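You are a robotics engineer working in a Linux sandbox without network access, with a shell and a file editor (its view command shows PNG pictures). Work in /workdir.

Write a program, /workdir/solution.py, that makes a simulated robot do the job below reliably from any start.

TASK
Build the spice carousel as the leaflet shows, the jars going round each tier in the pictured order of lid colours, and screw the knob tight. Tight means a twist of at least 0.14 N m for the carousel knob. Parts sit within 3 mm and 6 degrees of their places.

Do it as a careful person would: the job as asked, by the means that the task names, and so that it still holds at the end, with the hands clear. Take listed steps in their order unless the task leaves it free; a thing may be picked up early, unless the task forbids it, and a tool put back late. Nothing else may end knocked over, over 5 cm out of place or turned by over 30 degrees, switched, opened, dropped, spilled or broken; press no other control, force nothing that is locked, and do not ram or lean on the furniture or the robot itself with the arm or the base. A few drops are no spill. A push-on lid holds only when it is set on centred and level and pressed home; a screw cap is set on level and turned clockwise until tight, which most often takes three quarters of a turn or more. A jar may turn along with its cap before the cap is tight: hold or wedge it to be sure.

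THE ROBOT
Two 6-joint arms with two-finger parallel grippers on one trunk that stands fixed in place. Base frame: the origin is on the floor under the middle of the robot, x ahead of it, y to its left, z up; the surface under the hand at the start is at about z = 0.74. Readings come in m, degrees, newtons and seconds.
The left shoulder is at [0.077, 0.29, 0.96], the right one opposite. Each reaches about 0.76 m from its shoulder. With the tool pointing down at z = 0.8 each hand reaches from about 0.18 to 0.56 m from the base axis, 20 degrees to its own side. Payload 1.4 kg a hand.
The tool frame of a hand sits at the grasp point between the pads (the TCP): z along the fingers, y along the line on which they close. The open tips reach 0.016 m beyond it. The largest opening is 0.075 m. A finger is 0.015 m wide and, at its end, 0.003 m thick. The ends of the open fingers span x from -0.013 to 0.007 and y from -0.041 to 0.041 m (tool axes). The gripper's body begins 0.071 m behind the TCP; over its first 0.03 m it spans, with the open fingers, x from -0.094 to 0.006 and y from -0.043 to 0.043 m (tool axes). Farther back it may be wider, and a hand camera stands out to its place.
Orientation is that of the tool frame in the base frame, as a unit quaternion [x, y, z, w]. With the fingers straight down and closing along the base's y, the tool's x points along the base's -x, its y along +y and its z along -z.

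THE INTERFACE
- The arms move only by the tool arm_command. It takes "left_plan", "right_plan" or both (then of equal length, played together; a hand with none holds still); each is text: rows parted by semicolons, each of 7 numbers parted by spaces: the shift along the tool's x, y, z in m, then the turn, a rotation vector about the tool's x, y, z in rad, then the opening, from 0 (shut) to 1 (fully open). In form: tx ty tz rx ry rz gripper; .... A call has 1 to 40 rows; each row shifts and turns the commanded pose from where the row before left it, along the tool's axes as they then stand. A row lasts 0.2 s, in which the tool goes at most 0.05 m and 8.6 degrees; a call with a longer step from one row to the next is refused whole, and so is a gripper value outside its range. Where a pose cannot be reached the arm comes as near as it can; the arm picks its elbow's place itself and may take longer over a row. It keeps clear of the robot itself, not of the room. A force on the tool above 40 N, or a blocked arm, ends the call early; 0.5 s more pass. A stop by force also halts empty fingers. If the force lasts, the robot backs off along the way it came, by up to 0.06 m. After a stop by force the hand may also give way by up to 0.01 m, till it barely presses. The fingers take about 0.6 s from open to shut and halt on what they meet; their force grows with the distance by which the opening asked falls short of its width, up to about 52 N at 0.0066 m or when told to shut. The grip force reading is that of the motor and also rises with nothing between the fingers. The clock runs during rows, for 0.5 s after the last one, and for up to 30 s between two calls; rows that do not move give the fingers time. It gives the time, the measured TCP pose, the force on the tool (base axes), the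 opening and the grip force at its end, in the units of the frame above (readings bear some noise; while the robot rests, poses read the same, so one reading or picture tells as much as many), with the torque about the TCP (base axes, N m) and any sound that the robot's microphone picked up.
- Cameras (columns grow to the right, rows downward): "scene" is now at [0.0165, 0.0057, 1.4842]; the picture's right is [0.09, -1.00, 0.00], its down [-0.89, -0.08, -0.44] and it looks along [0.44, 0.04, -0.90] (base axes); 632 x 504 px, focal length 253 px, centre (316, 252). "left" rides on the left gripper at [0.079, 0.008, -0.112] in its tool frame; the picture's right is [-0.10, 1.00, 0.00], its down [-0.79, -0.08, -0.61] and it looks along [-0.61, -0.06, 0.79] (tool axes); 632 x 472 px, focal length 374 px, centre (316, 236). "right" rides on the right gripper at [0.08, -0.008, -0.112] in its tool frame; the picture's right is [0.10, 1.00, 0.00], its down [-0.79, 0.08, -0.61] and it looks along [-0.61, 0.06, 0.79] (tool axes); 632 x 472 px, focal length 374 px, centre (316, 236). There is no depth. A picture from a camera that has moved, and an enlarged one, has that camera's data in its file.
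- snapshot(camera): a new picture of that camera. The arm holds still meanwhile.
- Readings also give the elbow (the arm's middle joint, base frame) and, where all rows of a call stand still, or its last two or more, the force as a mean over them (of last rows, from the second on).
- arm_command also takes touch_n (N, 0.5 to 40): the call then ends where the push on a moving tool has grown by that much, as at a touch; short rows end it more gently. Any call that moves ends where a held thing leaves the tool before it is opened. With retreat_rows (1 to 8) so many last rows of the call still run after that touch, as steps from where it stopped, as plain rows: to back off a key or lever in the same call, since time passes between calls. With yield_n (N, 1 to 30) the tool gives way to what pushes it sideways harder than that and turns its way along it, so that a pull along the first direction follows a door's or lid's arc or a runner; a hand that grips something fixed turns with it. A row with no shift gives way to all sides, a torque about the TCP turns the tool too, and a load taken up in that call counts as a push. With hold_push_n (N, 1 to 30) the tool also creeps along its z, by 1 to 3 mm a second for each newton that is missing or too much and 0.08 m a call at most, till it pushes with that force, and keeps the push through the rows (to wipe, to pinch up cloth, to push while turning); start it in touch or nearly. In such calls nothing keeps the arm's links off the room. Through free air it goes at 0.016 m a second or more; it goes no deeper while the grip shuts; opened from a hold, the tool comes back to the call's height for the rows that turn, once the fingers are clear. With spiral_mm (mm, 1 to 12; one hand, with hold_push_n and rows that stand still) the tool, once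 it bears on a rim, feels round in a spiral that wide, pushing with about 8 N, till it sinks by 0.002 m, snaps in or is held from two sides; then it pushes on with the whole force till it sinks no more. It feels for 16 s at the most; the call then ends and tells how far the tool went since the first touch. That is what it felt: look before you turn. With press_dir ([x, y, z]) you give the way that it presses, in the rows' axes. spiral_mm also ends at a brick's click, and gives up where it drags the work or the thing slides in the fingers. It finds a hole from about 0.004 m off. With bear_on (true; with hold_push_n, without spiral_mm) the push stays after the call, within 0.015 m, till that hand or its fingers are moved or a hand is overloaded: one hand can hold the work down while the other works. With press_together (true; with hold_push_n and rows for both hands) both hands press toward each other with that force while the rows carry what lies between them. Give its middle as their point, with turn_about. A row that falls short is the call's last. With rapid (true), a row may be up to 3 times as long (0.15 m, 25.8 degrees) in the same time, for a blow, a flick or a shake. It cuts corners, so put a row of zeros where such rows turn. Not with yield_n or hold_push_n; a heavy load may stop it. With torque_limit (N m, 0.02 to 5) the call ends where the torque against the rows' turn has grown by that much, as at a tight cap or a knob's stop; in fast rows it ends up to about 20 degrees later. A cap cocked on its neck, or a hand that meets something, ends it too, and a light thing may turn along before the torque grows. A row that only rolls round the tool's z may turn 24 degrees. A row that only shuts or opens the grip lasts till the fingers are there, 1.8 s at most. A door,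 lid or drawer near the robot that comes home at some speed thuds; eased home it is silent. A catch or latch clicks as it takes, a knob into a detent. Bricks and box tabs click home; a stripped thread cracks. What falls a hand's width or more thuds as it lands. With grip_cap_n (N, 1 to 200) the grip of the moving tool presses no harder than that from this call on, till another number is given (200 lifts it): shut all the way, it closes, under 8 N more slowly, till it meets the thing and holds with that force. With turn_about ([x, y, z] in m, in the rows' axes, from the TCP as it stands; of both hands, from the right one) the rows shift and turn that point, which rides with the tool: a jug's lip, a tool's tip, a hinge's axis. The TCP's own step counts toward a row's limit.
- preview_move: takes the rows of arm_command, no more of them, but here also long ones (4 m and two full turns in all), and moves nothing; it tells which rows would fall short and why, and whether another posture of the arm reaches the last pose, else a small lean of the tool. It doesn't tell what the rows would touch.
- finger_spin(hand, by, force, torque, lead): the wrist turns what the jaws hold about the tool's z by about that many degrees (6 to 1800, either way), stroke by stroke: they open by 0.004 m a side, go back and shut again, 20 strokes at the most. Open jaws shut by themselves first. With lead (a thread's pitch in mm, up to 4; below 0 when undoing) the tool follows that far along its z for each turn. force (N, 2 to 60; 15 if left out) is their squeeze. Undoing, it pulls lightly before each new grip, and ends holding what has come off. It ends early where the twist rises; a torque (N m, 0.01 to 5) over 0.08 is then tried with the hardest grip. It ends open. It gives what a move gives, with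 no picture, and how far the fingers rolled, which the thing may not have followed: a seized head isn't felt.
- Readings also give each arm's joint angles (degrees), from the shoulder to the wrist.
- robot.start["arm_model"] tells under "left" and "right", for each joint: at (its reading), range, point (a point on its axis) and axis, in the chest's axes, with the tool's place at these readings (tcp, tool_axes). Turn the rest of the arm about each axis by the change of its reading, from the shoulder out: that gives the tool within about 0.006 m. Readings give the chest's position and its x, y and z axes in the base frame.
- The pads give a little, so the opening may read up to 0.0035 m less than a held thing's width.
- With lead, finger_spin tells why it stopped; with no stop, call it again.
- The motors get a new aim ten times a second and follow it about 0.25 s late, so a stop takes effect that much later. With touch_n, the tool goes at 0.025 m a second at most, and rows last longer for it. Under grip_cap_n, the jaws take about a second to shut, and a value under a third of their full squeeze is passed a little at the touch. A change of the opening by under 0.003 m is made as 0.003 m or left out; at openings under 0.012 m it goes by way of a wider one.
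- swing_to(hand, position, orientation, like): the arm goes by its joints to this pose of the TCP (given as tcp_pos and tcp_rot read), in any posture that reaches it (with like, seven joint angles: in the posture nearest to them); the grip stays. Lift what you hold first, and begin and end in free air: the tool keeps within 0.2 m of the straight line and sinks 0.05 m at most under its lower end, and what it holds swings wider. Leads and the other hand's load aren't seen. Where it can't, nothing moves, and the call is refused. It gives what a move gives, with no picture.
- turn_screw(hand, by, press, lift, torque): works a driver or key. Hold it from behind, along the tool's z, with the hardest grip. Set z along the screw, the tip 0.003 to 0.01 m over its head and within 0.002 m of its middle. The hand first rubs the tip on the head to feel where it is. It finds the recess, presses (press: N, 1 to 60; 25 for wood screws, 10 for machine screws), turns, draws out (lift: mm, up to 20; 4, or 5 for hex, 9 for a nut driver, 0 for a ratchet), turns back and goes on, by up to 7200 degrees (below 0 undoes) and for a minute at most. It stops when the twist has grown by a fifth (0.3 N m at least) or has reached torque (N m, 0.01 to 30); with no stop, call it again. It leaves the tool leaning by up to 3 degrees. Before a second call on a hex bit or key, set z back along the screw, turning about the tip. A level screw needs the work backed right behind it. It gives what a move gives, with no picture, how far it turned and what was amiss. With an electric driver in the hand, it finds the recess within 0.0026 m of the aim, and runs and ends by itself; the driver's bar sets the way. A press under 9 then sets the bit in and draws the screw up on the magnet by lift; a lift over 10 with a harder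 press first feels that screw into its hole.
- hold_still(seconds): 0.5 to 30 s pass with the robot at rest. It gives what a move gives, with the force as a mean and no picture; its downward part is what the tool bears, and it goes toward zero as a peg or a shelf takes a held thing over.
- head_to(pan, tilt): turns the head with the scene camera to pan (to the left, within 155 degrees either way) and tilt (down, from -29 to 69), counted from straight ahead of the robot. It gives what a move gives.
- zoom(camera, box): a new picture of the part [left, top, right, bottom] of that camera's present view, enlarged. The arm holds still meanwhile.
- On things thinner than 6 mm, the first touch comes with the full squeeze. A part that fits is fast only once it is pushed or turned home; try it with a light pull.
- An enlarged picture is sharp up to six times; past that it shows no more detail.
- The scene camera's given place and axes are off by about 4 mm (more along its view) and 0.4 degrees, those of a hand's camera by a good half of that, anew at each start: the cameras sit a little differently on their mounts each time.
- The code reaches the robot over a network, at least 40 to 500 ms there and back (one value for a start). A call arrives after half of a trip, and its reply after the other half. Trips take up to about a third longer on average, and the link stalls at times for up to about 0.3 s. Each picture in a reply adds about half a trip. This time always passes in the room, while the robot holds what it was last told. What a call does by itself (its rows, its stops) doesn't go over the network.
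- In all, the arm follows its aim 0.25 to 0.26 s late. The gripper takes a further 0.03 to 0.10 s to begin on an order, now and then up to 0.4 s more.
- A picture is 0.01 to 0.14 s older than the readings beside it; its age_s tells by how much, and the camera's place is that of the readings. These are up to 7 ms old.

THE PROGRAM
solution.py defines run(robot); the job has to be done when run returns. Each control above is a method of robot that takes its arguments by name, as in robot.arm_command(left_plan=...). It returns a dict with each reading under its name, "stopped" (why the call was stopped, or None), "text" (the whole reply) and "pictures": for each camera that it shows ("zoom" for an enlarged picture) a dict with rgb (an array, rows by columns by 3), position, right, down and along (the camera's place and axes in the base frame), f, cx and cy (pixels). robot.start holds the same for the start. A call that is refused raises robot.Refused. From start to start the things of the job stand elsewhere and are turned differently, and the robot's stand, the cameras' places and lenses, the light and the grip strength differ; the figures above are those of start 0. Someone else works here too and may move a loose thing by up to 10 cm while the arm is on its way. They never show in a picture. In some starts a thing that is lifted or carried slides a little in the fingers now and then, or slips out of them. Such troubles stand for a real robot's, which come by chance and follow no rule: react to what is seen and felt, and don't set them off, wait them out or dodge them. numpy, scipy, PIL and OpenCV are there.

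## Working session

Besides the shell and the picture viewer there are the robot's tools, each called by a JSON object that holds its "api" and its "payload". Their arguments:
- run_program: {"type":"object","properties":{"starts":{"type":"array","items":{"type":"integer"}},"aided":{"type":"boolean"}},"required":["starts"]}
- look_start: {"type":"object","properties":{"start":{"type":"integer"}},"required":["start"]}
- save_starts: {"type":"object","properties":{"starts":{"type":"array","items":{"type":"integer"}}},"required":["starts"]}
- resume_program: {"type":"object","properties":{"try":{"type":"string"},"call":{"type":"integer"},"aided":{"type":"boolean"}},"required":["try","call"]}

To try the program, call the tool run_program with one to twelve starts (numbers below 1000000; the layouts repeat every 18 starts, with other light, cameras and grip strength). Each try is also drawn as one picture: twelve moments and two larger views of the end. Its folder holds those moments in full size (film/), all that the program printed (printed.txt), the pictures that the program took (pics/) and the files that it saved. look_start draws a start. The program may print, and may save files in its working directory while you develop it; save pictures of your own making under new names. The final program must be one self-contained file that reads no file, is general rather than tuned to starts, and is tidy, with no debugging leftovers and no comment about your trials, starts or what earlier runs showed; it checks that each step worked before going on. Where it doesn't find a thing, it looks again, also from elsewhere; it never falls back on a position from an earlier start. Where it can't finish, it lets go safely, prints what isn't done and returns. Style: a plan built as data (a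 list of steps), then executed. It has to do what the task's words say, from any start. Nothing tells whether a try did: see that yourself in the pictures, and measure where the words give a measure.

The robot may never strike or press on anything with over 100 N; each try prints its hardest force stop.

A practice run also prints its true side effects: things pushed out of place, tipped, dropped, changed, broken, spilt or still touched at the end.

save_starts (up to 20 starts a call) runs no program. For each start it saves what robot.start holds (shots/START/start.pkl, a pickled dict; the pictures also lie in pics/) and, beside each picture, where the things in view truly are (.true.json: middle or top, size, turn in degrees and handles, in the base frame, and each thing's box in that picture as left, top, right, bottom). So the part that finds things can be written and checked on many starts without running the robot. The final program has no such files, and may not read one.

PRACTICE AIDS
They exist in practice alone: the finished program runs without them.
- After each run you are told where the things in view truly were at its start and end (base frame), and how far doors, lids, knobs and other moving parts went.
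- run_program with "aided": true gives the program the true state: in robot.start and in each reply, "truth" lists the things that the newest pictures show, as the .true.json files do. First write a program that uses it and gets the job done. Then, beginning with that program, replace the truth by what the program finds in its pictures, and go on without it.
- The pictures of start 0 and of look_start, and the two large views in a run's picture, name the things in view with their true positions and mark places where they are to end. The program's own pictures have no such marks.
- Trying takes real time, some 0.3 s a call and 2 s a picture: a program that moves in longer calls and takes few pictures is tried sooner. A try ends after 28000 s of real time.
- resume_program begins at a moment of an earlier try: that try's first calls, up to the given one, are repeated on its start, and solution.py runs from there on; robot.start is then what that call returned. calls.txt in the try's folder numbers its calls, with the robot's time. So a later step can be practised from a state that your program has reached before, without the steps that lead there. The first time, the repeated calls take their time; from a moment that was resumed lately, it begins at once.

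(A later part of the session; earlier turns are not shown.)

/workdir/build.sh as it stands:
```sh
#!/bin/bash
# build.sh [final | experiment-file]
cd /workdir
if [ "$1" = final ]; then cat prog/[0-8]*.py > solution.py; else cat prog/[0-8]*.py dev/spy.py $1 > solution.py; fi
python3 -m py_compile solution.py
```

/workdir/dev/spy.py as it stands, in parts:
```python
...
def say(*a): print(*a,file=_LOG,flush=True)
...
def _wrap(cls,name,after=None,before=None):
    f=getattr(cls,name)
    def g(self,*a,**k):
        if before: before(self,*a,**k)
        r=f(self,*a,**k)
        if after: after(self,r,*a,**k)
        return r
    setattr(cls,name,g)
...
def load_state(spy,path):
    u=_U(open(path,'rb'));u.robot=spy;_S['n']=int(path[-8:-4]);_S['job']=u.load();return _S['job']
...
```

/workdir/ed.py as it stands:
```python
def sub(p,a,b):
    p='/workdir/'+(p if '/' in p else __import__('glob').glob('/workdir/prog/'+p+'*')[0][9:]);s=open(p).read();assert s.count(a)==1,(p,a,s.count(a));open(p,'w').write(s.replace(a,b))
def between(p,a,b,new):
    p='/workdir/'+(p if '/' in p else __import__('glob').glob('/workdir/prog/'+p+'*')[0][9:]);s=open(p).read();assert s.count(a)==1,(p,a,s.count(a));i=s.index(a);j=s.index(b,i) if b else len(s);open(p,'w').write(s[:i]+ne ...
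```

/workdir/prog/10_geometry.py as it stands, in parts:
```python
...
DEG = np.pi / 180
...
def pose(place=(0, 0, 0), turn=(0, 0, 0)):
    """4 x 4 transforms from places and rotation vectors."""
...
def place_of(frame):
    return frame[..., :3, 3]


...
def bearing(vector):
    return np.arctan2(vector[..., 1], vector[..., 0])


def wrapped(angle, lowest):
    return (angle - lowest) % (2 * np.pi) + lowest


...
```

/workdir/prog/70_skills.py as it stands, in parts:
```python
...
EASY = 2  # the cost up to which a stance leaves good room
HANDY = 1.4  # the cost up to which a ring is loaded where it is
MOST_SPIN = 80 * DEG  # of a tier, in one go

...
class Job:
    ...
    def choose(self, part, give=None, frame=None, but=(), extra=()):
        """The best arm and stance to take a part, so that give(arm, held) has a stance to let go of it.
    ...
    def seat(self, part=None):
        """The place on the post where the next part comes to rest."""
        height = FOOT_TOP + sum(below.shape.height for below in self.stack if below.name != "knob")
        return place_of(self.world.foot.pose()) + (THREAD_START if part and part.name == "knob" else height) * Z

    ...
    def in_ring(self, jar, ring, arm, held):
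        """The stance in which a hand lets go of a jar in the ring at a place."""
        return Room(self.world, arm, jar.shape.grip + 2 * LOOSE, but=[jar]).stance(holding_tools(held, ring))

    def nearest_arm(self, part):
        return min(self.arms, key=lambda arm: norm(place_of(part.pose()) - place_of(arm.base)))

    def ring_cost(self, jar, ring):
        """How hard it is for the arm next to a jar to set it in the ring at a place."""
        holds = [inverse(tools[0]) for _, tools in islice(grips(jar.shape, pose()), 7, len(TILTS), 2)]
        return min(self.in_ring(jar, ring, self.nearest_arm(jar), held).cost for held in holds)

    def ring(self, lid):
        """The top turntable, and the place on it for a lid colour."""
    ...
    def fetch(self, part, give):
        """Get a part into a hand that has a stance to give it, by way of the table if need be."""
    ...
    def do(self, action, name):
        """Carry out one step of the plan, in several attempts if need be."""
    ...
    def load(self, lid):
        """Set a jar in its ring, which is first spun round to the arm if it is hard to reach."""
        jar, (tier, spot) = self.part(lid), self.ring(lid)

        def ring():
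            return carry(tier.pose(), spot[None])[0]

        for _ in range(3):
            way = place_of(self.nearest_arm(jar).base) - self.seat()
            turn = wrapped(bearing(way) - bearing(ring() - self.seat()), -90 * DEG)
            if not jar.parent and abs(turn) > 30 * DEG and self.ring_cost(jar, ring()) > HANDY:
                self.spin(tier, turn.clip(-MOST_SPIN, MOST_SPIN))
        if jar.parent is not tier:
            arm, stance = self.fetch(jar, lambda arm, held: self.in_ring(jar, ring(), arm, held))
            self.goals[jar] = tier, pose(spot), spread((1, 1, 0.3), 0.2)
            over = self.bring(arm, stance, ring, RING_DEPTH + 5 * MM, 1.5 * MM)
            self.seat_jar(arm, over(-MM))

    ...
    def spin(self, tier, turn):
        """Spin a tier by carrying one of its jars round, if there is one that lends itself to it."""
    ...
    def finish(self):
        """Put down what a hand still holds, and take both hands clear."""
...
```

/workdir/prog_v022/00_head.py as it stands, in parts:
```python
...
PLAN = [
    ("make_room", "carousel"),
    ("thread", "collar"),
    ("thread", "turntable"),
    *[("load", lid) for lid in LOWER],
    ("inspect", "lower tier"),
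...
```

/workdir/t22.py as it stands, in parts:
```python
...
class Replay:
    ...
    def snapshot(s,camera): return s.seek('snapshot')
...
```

```bash
cd /workdir; python - <<'EOF'
from ed import *
between('70','        for _ in range(3):\n            way = place_of','            self.goals[jar] = tier, pose(spot)','''        def give(arm, held):
            return self.in_ring(jar, ring(), arm, held)

        for _ in range(3):
            way = place_of(self.nearest_arm(jar).base) - self.seat()
            turn = wrapped(bearing(way) - bearing(ring() - self.seat()), -90 * DEG)
            if (jar.parent or abs(turn) < 30 * DEG or self.ring_cost(jar, ring()) < EASY
                    or self.choose(jar, give).cost < 1.5 * EASY):
                break
            self.spin(tier, turn.clip(-MOST_SPIN, MOST_SPIN))
        if jar.parent is not tier:
            arm, stance = self.fetch(jar, give)
''')
sub('70','HANDY = 1.4  # the cost up to which a ring is loaded where it is\n','')
EOF
cat > dev/x8.py <<'EOF'
def tell(job,tag):
    T=job.robot.snapshot(camera='scene')['truth'];T=T['things'] if isinstance(T,dict) else T
    say('TELL',tag,*[(t['name'][:12],t['centre'],t['yaw'],t['tilt']) for t in T if t['centre'][2]>.82 or 'turntable' in t['name']],'belief %.1f'%(bearing(job.stack[3].pose()[:,0])/DEG))
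def experiment(robot):
    job = load_state(robot,'/workdir/runs/022_start13/state_0620.pkl');job.world.sides=(-.58,.57)
    for a in job.arms: a.parked=np.array([50*a.sign,-12,12,-8,0,0])*DEG
    tell(job,'before')
    _wrap(Job,'spin',lambda j,*a:tell(j,'after'))
    job.spin(job.stack[3],80*DEG)
    for step in PLAN[-5:]: job.do(*step)
    job.finish()
EOF
./build.sh dev/x8.py; sed -n 618,622p runs/022_start13/calls.txt | cut -c1-100
```

```text
618 1346.8 s arm_command
619 1350.0 s arm_command
620 1350.2 s snapshot
621 1359.9 s arm_command
622 1360.7 s swing_to
```

{"api": "resume_program", "payload": {"try": "022_start13", "call": 620, "aided": true}}

```text
start 13: the program ran to its end; ended at 1898 s after 230 calls; force stops 0; side effects: none; picture: runs/023_start13/film.png
truly, at the start (base frame, m): carousel foot middle [0.539, -0.075, 0.834], turned 6.0 degrees; jar turntable middle [0.598, 0.292, 0.76], turned 137.0 degrees; brass collar middle [0.378, -0.237, 0.746], turned -40.0 degrees; jar turntable middle [0.385, -0.436, 0.76], turned -96.0 degrees; brass collar middle [0.55, 0.043, 0.746], turned 160.0 degrees; spacer tube middle [0.351, 0.131, 0.765], turned -41.0 degrees; chili jar middle [0.371, 0.074, 0.774], turned -168.0 degrees; paprika jar middle [0.576, -0.401, 0.774], turned 69.0 degrees; turmeric jar middle [0.515, 0.123, 0.774], turned 153.0 degrees; cumin jar middle [0.392, -0.089, 0.774], turned -102.0 degrees; pepper jar middle [0.623, -0.326, 0.774], turned 103.0 degrees; garlic jar middle [0.304, 0.245, 0.774], turned 66.0 degrees; oregano jar middle [0.534, -0.313, 0.774], turned 99.0 degrees; mint jar middle [0.375, -0.148, 0.774], turned 0.0 degrees; thyme jar middle [0.439, -0.236, 0.774], turned -74.0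 degrees; sumac jar middle [0.555, -0.23, 0.774], turned -141.0 degrees
truly, at the end (base frame, m): carousel foot middle [0.539, -0.075, 0.834], turned 6.0 degrees; jar turntable middle [0.539, -0.075, 0.79], turned 100.0 degrees; brass collar middle [0.539, -0.076, 0.906], turned -65.0 degrees; jar turntable middle [0.54, -0.076, 0.88], turned -111.0 degrees; chili jar middle [0.503, -0.033, 0.809], turned -175.0 degrees; paprika jar middle [0.484, -0.085, 0.809], turned 72.0 degrees; turmeric jar middle [0.52, -0.128, 0.809], turned 127.0 degrees; garlic jar middle [0.558, -0.022, 0.809], turned 87.0 degrees; oregano jar middle [0.488, -0.055, 0.899], turned -31.0 degrees; mint jar middle [0.495, -0.112, 0.899], turned 124.0 degrees; thyme jar middle [0.549, -0.132, 0.899], turned 19.0 degrees; sumac jar middle [0.593, -0.095, 0.899], turned 37.0 degrees; ginger jar middle [0.584, -0.04, 0.899], turned -47.0 degrees; sage jar middle [0.53, -0.02, 0.899], turned -22.0 degrees; carousel knob middle [0.539, -0.075, 0.942], turned 109.0 degrees
load blue: the purple part is not seen in its place
load green: the blue part has been moved
load green: the green jar did not go into its ring
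calls 850 t 1894.6 cpu 79
```

```bash
cd /workdir; grep -n "TELL\|SPIN\|PRINT\|choice\|bring\|REALIGN\|state at\|search" runs/023_start13/dev.txt | cut -c1-330; sed -n 3,22p runs/023_start13/dev.txt | cut -c1-200 | grep -v "swing_to"
```

```text
1:TELL before ('carousel foo', [0.539, -0.075, 0.834], 5.0, 0) ('jar turntabl', [0.539, -0.075, 0.79], 97.0, 0) ('brass collar', [0.539, -0.075, 0.906], -7.0, 2) ('jar turntabl', [0.539, -0.075, 0.88], -54.0, 2) ('ginger jar', [0.532, -0.018, 0.898], 11.0, 2) ('sage jar', [0.488, -0.052, 0.898], 30.0, 2) ('carousel kno', [0.539,
2:   SPIN 80
3:   choice grey right cost 0.13 tilt 45 head 6 lift 90 slant 0 at [485.89 -50.95 864.95]
18:      REALIGN tries 2
35:      REALIGN tries 2
36:TELL after ('carousel foo', [0.539, -0.075, 0.834], 5.0, 0) ('jar turntabl', [0.539, -0.075, 0.79], 98.0, 0) ('brass collar', [0.539, -0.075, 0.906], 68.0, 2) ('jar turntabl', [0.539, -0.075, 0.88], 22.0, 2) ('ginger jar', [0.482, -0.067, 0.898], 86.0, 2) ('sage jar', [0.505, -0.12, 0.898], 111.0, 2) ('carousel kno', [0.539, 
37:=== state at call 640 ('load', 'purple') t=1407 cpu=6
38:   choice purple right cost 0.05 tilt 35 head 50 lift 90 slant 0 at [ 555.94 -230.99  740.02]
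55:   bring cost 1.48 tilt 35 head -10 lift 30 to [519.19 -22.96 865.54]
78:=== state at call 661 ('load', 'blue') t=1448 cpu=12
79:   SPIN 80
80:   choice purple left cost 0.28 tilt 60 head -89 lift 90 slant 0 at [517.75 -22.28 865.4 ]
89:      REALIGN tries 2
96:      REALIGN tries 3
111:PRINT load blue: the purple part is not seen in its place
117:#688 search found [] missing ['purple']
120:   choice blue left cost 0.13 tilt 60 head -30 lift 90 slant 0 at [ 439.47 -236.92  740.04]
126:      REALIGN tries 2
133:      REALIGN tries 2
138:      REALIGN tries 2
144:   bring cost 0.24 tilt 60 head -90 lift 90 to [507.18 -29.35 865.56]
156:      REALIGN tries 2
170:=== state at call 713 ('load', 'teal') t=1571 cpu=31
176:#723 search found [('teal', [375.0, -149.0], '')] missing []
177:   choice teal left cost 0.04 tilt 60 head -50 lift 90 slant 0 at [ 374.99 -149.28  740.  ]
189:      REALIGN tries 2
199:   bring cost 1.48 tilt 58 head -80 lift 60 to [565.25 -24.58 865.62]
211:      REALIGN tries 2
216:      REALIGN tries 2
228:=== state at call 748 ('load', 'green') t=1639 cpu=42
229:   SPIN 80
230:   choice blue right cost 1.57 tilt 60 head -32 lift 90 slant 0 at [497.51 -39.17 865.14]
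241:PRINT load green: the blue part has been moved
242:   SPIN 80
243:   choice purple right cost 0.79 tilt 45 head -12 lift 90 slant 0 at [482.15 -86.58 864.87]
266:TELL after ('carousel foo', [0.539, -0.075, 0.834], 5.0, 0) ('jar turntabl', [0.539, -0.075, 0.79], 99.0, 0) ('brass collar', [0.54, -0.075, 0.906], -144.0, 0) ('jar turntabl', [0.54, -0.075, 0.88], 170.0, 0) ('mint jar', [0.495, -0.038, 0.899], 45.0, 0) ('thyme jar', [0.487, -0.095, 0.899], -60.0, 0) ('sumac jar', [0.531, -
267:   SPIN 80
268:   choice teal left cost 0.21 tilt 55 head -80 lift 90 slant 0 at [495.74 -39.46 865.29]
299:TELL after ('carousel foo', [0.539, -0.075, 0.834], 6.0, 0) ('jar turntabl', [0.539, -0.075, 0.79], 100.0, 0) ('brass collar', [0.539, -0.075, 0.906], -65.0, 0) ('jar turntabl', [0.539, -0.076, 0.88], -111.0, 0) ('mint jar', [0.495, -0.113, 0.899], 125.0, 0) ('thyme jar', [0.549, -0.131, 0.899], 19.0, 0) ('sumac jar', [0.594
300:   choice green right cost 0.03 tilt 45 head -40 lift 90 slant 0 at [ 535.19 -314.39  740.08]
320:   bring cost 0.98 tilt 45 head -20 lift 90 to [486.71 -56.05 865.41]
338:PRINT load green: the green jar did not go into its ring
342:   bring cost 0.05 tilt 45 head -270 lift 90 to [260.   -17.64 740.  ]
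361:   choice green left cost 0.11 tilt 40 head -120 lift 90 slant 0 at [259.18 -16.71 740.  ]
381:   bring cost 1.04 tilt 39 head -20 lift 60 to [486.62 -56.11 865.41]
404:=== state at call 842 ('inspect', 'upper tier') t=1887 cpu=76
420:PRINT calls 850 t 1894.6 cpu 79
   choice grey right cost 0.13 tilt 45 head 6 lift 90 slant 0 at [485.89 -50.95 864.95]
#622 1358.9s arm_command {'left_plan': 26} F[-0.3, 0.7, -0.5] T[0.03, 0.0, 0.02] w46.7 g0 {'stops so far': 1}
      follow left q [ 49.89 -11.88  11.99  -8.2   -0.1    0.13] err [-0.11  0.12 -0.01 -0.2  -0.1   0.13] mm [ 1.28  0.31 -0.37] fric [0.97 1.01 1.04 0.76 0.9  0.79]
#624 1365.8s arm_command {'right_plan': 27} F[-0.2, 0.1, 0.1] T[0.0, 0.0, -0.01] w54.9 g0 {'stops so far': 1}
      follow right q [ 33.83  23.8  -13.15 -47.95 -18.4  -19.17] err [-0.03 -0.22  0.38 -0.28 -0.12 -0.  ] mm [-0.1  -0.76 -0.02] fric [1.05 0.88 0.88 0.92 1.06 0.86]
#626 view right: turntable 0.84 knob 0.84 pink 0.71 grey 0.99 collar 0.65 | missing []
      belief-truth foot [ 0.12 -0.11  0.35] tilt 0.0/0 [0.539, -0.075, 0.834] 5.0 grey [-2.94  0.51  0.92] tilt 0.1/2 [0.488, -0.052, 0.898] 30.0
#627 view scene: turntable 0.83 turntable 0.89 teal 0.95 blue 0.99 grey 0.91 pink 0.95 purple 0.96 foot 1.00 red 0.81 orange 0.86 | missing []
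      belief-truth foot [ 0.79 -0.83  0.35] tilt 0.0/0 [0.539, -0.075, 0.834] 5.0 grey [-1.65  0.15  0.91] tilt 0.1/2 [0.488, -0.052, 0.898] 30.0
#628 1370.7s arm_command {'right_plan': 12} F[-1.0, -0.3, -0.7] T[0.02, -0.09, 0.02] w54.9 g0 {'stops so far': 1}
      follow right q [ 33.82  25.93   4.19 -67.9  -18.02 -18.68] err [-0.02 -0.28  0.36 -0.64  0.18  0.13] mm [0.54 0.71 1.26] fric [1.05 0.91 0.84 0.84 1.06 0.86]
#629 view right: turntable 0.94 grey 0.83 knob 0.48 pink 0.79 | missing []
      belief-truth foot [ 0.76 -0.77  0.35] tilt 0.0/0 [0.539, -0.075, 0.834] 5.0 grey [-1.46 -0.16  0.95] tilt 0.2/2 [0.488, -0.052, 0.898] 30.0
      REALIGN tries 2
#630 1375.8s arm_command {'right_plan': 17, 'rapid': True} F[0.2, 0.4, -1.1] T[0.04, 0.02, 0.03] w54.9 g0 {'stops so far': 1}
      settle right err [ 0.11  0.    0.12 -0.27  0.01  0.01] mm [-0.21  1.06 -0.25] bias [ 0.04 -0.    0.06 -0.13  0.03 -0.01]
#631 view right: turntable 0.93 grey 0.84 knob 0.45 pink 0.85 red 0.59 | missing []
      belief-truth foot [ 0.75 -0.74  0.35] tilt 0.0/0 [0.539, -0.075, 0.834] 5.0 grey [-1.4  -0.3   0.99] tilt 0.2/2 [0.488, -0.052, 0.898] 30.0
```

```bash
cd /workdir; R=runs/023_start13; sed -n '80,119p;230,241p;320,338p' $R/dev.txt | grep -v "swing_to\|arm_command" | cut -c1-210; grep TELL $R/dev.txt | grep -o "('carousel kno[^)]*)"
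```

```text
   choice purple left cost 0.28 tilt 60 head -89 lift 90 slant 0 at [517.75 -22.28 865.4 ]
      follow right q [-49.91 -11.94  12.07  -8.08  -0.21  -0.01] err [ 0.09  0.06  0.07 -0.08 -0.21 -0.01] mm [-0.12 -0.33 -0.51] fric [1.08 0.91 0.81 0.94 1.07 0.84]
      follow left q [-22.95  46.87 -45.82 -34.92 -52.72 -51.18] err [ 0.04 -0.06  0.02 -0.54  0.   -0.08] mm [ 1.76 -0.35  1.27] fric [0.97 1.01 1.05 0.69 0.9  0.77]
#666 view left: knob 0.87 grey 0.85 pink 0.88 | missing []
      belief-truth foot [ 0.69 -0.86  0.38] tilt 0.0/0 [0.539, -0.075, 0.834] 5.0 purple [-1.26 -0.36  0.4 ] tilt 0.2/2 [0.519, -0.022, 0.899] 159.0
      REALIGN tries 2
#667 view scene: turntable 0.82 turntable 0.91 knob 0.91 pink 0.69 grey 0.83 purple 0.93 foot 1.00 teal 0.98 orange 0.56 blue 0.98 red 0.79 collar 0.91 | missing []
      belief-truth foot [ 1.24 -0.67  0.38] tilt 0.0/0 [0.539, -0.075, 0.834] 5.0 purple [-1.44 -0.59  0.43] tilt 0.2/2 [0.519, -0.022, 0.899] 159.0
      follow left q [-23.02  47.09 -24.26 -56.26 -52.42 -50.38] err [ 0.06  0.13 -0.15  0.02 -0.07  0.29] mm [ 0.37  0.19 -0.23] fric [0.97 1.01 1.07 0.69 0.9  0.77]
#669 view left: turntable 0.83 purple 0.80 teal 0.47 knob 0.53 pink 0.82 orange 0.53 | missing []
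      belief-truth foot [ 1.17 -0.65  0.38] tilt 0.0/0 [0.539, -0.075, 0.834] 5.0 purple [-0.45 -0.65  0.23] tilt 0.3/2 [0.519, -0.022, 0.899] 159.0
      REALIGN tries 3
      follow left q [-50.12  36.91  -4.63 -83.21  34.77  21.42] err [ 0.16 -0.24  0.17 -0.22  0.08 -0.21] mm [1.23 1.46 1.81] fric [0.97 1.01 1.07 0.69 0.9  0.77]
      settle left err [ 0.09 -0.38  0.11  0.05  0.12 -0.24] mm [0.52 1.38 2.92] bias [0. 0. 0. 0. 0. 0.]
      follow left q [-50.    33.18 -20.4  -64.98  34.69  21.21] err [ 0.06 -0.27 -0.41 -0.01  0.01 -0.09] mm [ 1.05 -0.16  5.41] fric [0.97 1.01 1.02 0.69 0.9  0.77]
#677 view left: knob 0.91 grey 0.97 pink 1.00 | missing []
      belief-truth foot [ 2.41 -1.5   0.38] tilt 0.0/0 [0.539, -0.075, 0.834] 5.0 purple [ 2.89 -1.11  1.65] tilt 0.2/2 [0.482, -0.082, 0.898] -122.0
#678 view scene: turntable 0.84 foot 1.00 turntable 0.89 blue 0.96 | missing []
      belief-truth foot [ 0.72 -0.89  0.38] tilt 0.0/0 [0.539, -0.075, 0.834] 5.0 purple [ 1.19 -0.56  1.65] tilt 0.2/2 [0.482, -0.082, 0.898] -122.0
PRINT load blue: the purple part is not seen in its place
      follow left q [ 50.01 -12.21  11.98  -7.91   0.05  -0.21] err [ 0.01 -0.21 -0.02  0.09  0.05 -0.21] mm [-0.63 -0.22  0.75] fric [0.96 0.97 1.02 0.68 0.91 0.74]
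#688 view scene: turntable 0.80 turntable 0.92 knob 0.96 blue 0.96 teal 0.96 green 0.96 pink 0.76 grey 0.78 foot 1.00 orange 0.91 collar 0.79 red 0.88 | missing ['purple']
      belief-truth foot [ 0.88 -0.61  0.38] tilt 0.0/0 [0.539, -0.075, 0.834] 5.0 purple [ 1.19 -0.56  1.65] tilt 0.2/2 [0.482, -0.082, 0.898] -122.0
#688 search found [] missing ['purple']
#689 view scene: turntable 0.75 turntable 0.85 knob 0.96 purple 0.91 pink 0.75 grey 0.71 foot 1.00 orange 0.92 blue 0.96 red 0.99 collar 0.90 | missing []
      belief-truth foot [ 0.82 -0.7   0.39] tilt 0.0/0 [0.539, -0.075, 0.834] 5.0 purple [-0.43 -0.77  1.57] tilt 0.2/2 [0.482, -0.082, 0.898] -122.0
   choice blue right cost 1.57 tilt 60 head -32 lift 90 slant 0 at [497.51 -39.17 865.14]
      follow left q [ 49.8  -11.86  12.03  -7.98   0.09  -0.11] err [-0.2   0.14  0.03  0.02  0.09 -0.11] mm [ 0.26 -0.22 -0.55] fric [1.04 0.97 0.92 0.77 0.93 0.79]
      follow right q [ 43.31  42.83 -39.54 -22.75 -55.95 -61.47] err [-0.01 -0.27  0.22 -0.11  0.13  0.15] mm [-0.47 -0.18  0.91] fric [1.08 0.93 0.84 0.93 1.09 0.86]
#753 view right: knob 0.94 teal 0.81 pink 0.56 grey 0.84 purple 0.45 blue 1.00 | missing []
      belief-truth foot [ 1.17 -0.94  0.38] tilt 0.0/0 [0.539, -0.075, 0.834] 5.0 blue [-0.68  0.04  0.13] tilt 0.2/0 [0.506, -0.029, 0.899] -134.0
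#754 view scene: turntable 0.88 turntable 0.91 foot 1.00 red 0.87 | missing []
      belief-truth foot [ 0.62 -0.95  0.39] tilt 0.0/0 [0.539, -0.075, 0.834] 5.0 blue [-1.23 -0.01  0.14] tilt 0.2/0 [0.506, -0.029, 0.899] -134.0
PRINT load green: the blue part has been moved
   bring cost 0.98 tilt 45 head -20 lift 90 to [486.71 -56.05 865.41]
#799 view scene: turntable 0.91 turntable 0.89 knob 0.95 grey 0.58 teal 0.89 blue 0.89 pink 0.56 foot 1.00 orange 0.92 collar 0.91 red 0.92 purple 0.81 | missing []
      belief-truth foot [ 0.7  -1.09  0.39] tilt 0.0/0 [0.539, -0.075, 0.834] 6.0 green [ 0.11 -0.62  1.2 ] tilt 0.5/0 [0.536, -0.313, 0.861] 99.0
      follow right q [ 36.98  34.7  -32.2  -26.71 -34.69 -46.08] err [0.   0.07 0.1  0.22 0.14 0.09] mm [-1.07 -0.36 -1.57] fric [1.06 0.91 0.85 0.87 1.07 0.85]
#802 view right: green 0.89 grey 0.90 turntable 0.86 teal 0.96 blue 0.98 pink 0.98 collar 0.79 | missing []
      belief-truth foot [ 0.7  -1.11  0.39] tilt 0.0/0 [0.539, -0.075, 0.834] 6.0 green [-1.94  0.76  0.55] tilt 0.6/1 [0.486, -0.056, 0.988] 119.0
      follow right q [ 37.01  33.37 -13.97 -44.25 -35.1  -46.18] err [ 0.05 -0.25  0.23 -0.19  0.1   0.01] mm [-0.49  0.55  0.82] fric [1.06 0.91 0.82 0.84 1.07 0.85]
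#804 view right: turntable 0.83 green 0.92 teal 0.83 grey 0.84 knob 0.98 blue 1.00 | missing []
      belief-truth foot [ 0.71 -1.11  0.39] tilt 0.0/0 [0.539, -0.075, 0.834] 6.0 green [-1.18 -0.    0.26] tilt 0.5/0 [0.487, -0.056, 0.919] 119.0
      settle right err [-0.01  0.03 -0.07 -0.01  0.03 -0.08] mm [0.29 0.25 0.11] bias [ 0.01  0.01 -0.03 -0.01  0.02 -0.05]
#806 view right: turntable 0.84 green 0.92 teal 0.83 grey 0.82 knob 0.93 blue 1.00 | missing []
      belief-truth foot [ 0.72 -1.12  0.39] tilt 0.0/0 [0.539, -0.075, 0.834] 6.0 green [-1.26  0.33  0.35] tilt 0.2/0 [0.488, -0.056, 0.916] 119.0
      settle right err [ 0.01 -0.82 -0.91  1.17  0.02  0.06] mm [-0.09  0.17 10.44] bias [ 0.01  0.01 -0.03 -0.01  0.02 -0.05]
PRINT load green: the green jar did not go into its ring
('carousel kno', [0.539, -0.075, 0.942], 108.0, 0)
('carousel kno', [0.539, -0.075, 0.942], 109.0, 0)
('carousel kno', [0.539, -0.075, 0.942], 109.0, 0)
('carousel kno', [0.539, -0.075, 0.942], 109.0, 0)
```

```bash
cd /workdir; ls; wc -l prog/*; cat build.sh; cat prog/00_head.py prog/10_geometry.py
```

```text
__pycache__
build.sh
dev
ed.py
exp
layouts.pkl
lib.py
mont.py
pics
prog
prog_v017
prog_v022
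rec.py
runs
shots
solution.py
src
start0
t1.py
t10.py
t11.py
t12.py
t13.py
t14.py
t15.py
t16.py
t17.py
t2.py
t20.py
t21.py
t22.py
t23.py
t24.py
t25.py
t26.py
t27.py
t28.py
t29.py
t3.py
t30.py
t31.py
t32.py
t33.py
t34.py
t35.py
t36.py
t37.py
t38.py
t39.py
t4.py
t40.py
t41.py
t42.py
t43.py
t44.py
t45.py
t46.py
t5.py
t50.py
t51.py
t52.py
t53.py
t54.py
t55.py
t56.py
t57.py
t58.py
t6.py
t7.py
t8.py
t9.py
   37 prog/00_head.py
  149 prog/10_geometry.py
  209 prog/20_shapes.py
  205 prog/30_world.py
  271 prog/40_vision.py
  143 prog/45_scene.py
  127 prog/50_planning.py
  163 prog/60_arm.py
  582 prog/70_skills.py
   13 prog/80_run.py
 1899 total
#!/bin/bash
# build.sh [final | experiment-file]
cd /workdir
if [ "$1" = final ]; then cat prog/[0-8]*.py > solution.py; else cat prog/[0-8]*.py dev/spy.py $1 > solution.py; fi
python3 -m py_compile solution.py
"""Build the spice carousel of the leaflet.

The scene camera finds the parts. Each later picture refines one joint estimate of the parts'
poses, the cameras' mounts and the arms' own errors, by fitting the parts' outlines to its edges.
Every grip is chosen against a model of all that stands around, and every step is looked at
before the next one begins. Lengths are in metres and angles in radians, unless noted.
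"""
from collections import namedtuple
from functools import partial
from itertools import islice

import cv2
import numpy as np
from scipy.linalg import block_diag
from scipy.ndimage import maximum_filter
from scipy.optimize import linear_sum_assignment
from scipy.spatial import ConvexHull
from scipy.spatial.transform import Rotation

# The jars are named by their lids, and go round each tier clockwise as seen from above.
LOWER = ("white", "black", "brown", "yellow", "orange", "red")
UPPER = ("grey", "pink", "purple", "blue", "teal", "green")

PLAN = [
    ("make_room", "carousel"),
    ("thread", "collar"),
    ("thread", "turntable"),
    *[("load", lid) for lid in LOWER],
    ("inspect", "lower tier"),
    ("thread", "spacer"),
    ("thread", "turntable"),
    ("thread", "collar"),
    ("thread", "knob"),
    ("tighten", "knob"),
    *[("load", lid) for lid in UPPER],
    ("inspect", "upper tier"),
]

# ---------------------------------------------------------------------------- geometry

MM = 0.001
DEG = np.pi / 180
X, Y, Z = np.eye(3)
inverse = np.linalg.inv
norm = np.linalg.norm
outer = np.multiply.outer


def pose(place=(0, 0, 0), turn=(0, 0, 0)):
    """4 x 4 transforms from places and rotation vectors."""
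    place, turn = np.broadcast_arrays(np.asarray(place, float), np.asarray(turn, float))
    frame = np.zeros(place.shape[:-1] + (4, 4))
    rotation = Rotation.from_rotvec(turn.reshape(-1, 3).copy()).as_matrix()
    frame[..., :3, :3] = rotation.reshape(place.shape + (3,))
    frame[..., :3, 3] = place
    frame[..., 3, 3] = 1
    return frame


def place_of(frame):
    return frame[..., :3, 3]


def turn_of(frame):
    return Rotation.from_matrix(frame[..., :3, :3]).as_rotvec()


def carry(frame, points):
    """Points given in a frame, in that frame's parent."""
    return points @ frame[..., :3, :3].swapaxes(-1, -2) + frame[..., None, :3, 3]


def twisted(frame, twist):
    """A frame shifted by twist[:3] and turned about its own origin by twist[3:]."""
    return pose(place_of(frame) + twist[..., :3], twist[..., 3:]) @ pose(-place_of(frame)) @ frame


def raised(frame, height, slanted=False):
    """A frame moved up by a height: straight, or slanted along its own z."""
    way = frame[..., :3, 2] / frame[..., 2:3, 2] if slanted else Z
    return pose(np.asarray(height)[..., None] * way) @ frame


def bearing(vector):
    return np.arctan2(vector[..., 1], vector[..., 0])


def wrapped(angle, lowest):
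    return (angle - lowest) % (2 * np.pi) + lowest


def circle(count):
    angles = np.arange(count) * 2 * np.pi / count
    return outer(np.cos(angles), X) + outer(np.sin(angles), Y)


def grid(*axes):
    return np.stack(np.meshgrid(*axes, indexing="ij"), -1).reshape(-1, len(axes))


class Rods:
    """Solid cylinders, each a row of: one end (3), the other end (3), the radius."""

    def __init__(self, rows):
        self.rows = np.reshape(rows, (-1, 7))
        self.start, self.radius = self.rows[:, :3], self.rows[:, 6]
        span = self.rows[:, 3:6] - self.start
        self.length = norm(span, axis=1)
        self.axis = span / self.length[:, None]

    def moved(self, frame):
        ends = carry(frame, self.rows[:, :6].reshape(-1, 3)).reshape(-1, 6)
        return Rods(np.c_[ends, self.radius])

    def _split(self, points):
        """Each point's height along each rod, and its squared distance from the axis."""
        along = points @ self.axis.T - (self.start * self.axis).sum(1)
        whole = (points**2).sum(1)[:, None] - 2 * points @ self.start.T + (self.start**2).sum(1)
        return along, np.maximum(whole - along**2, 0)

    def distance(self, points):
        along, across = self._split(points)
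        side = np.sqrt(across) - self.radius
        end = np.maximum(-along, along - self.length)
        gaps = np.where((side > 0) & (end > 0), np.hypot(side, end), np.maximum(side, end))
        return gaps.min(1, initial=1.0)

    def hides(self, points, eye, pad):
        ray = eye - points
        along, across = self._split(points)
        rise = ray @ self.axis.T + 1e-12
        square = (ray**2).sum(1)[:, None] - rise**2 + 1e-12
        mixed = (points * ray).sum(1)[:, None] - ray @ self.start.T - along * rise
        low, high = np.sort([(-pad - along) / rise, (self.length + pad - along) / rise], 0)
        low = np.maximum(low, 2 * pad / norm(ray, axis=1)[:, None])
        high = np.minimum(high, 1)
        share = np.clip(-mixed / square, low, high)
        nearest = across + share * (2 * mixed + share * square)
        return ((high > low) & (nearest < (self.radius + pad) ** 2)).any(1)

    def skin(self):
        """Points on the rims and flanks."""
        rings = []
        for start, axis, length, radius in zip(self.start, self.axis, self.length, self.radius):
            across = np.linalg.svd(axis[None])[2][1:]
            ring = radius * circle(8 + int(radius / (4 * MM)))[:, :2] @ across
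            rings += [start + h * axis + ring for h in np.linspace(0, length, 2 + int(length / 0.02))]
        return np.vstack(rings)


class Block:
    """A convex solid, kept as its faces' planes."""

    def __init__(self, planes):
        self.planes = planes

    @classmethod
    def around(cls, corners):
        return cls(np.unique(ConvexHull(corners).equations.round(7), axis=0))

    def moved(self, frame):
        return Block(self.planes @ inverse(frame))

    def distance(self, points):
        return (points @ self.planes[:, :3].T + self.planes[:, 3]).max(1)

    def hides(self, points, eye, pad):
        ray = eye - points
        height = points @ self.planes[:, :3].T + self.planes[:, 3] - pad
        rise = ray @ self.planes[:, :3].T + 1e-12
        enter = np.where(rise < 0, -height / rise, 0).max(1)
        leave = np.where(rise > 0, -height / rise, 1).min(1)
        return np.maximum(enter, 0) < np.minimum(leave, 1)


def hull_skin(corners, step=9 * MM):
    """Points about a step apart on the convex hull of some corners."""
    points = [corners]
    for face in corners[ConvexHull(corners).simplices]:
        count = 2 + int(2 * np.ptp(face, axis=0).max() / step)
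        shares = grid(*[np.linspace(0, 1, count)] * 2)
        points.append(face[0] + shares[shares.sum(1) < 1.001] @ (face[1:] - face[0]))
    points = np.vstack(points)
    kept = np.unique(np.rint(points / step), axis=0, return_index=True)[1]
    return np.vstack([corners, points[kept]])
```

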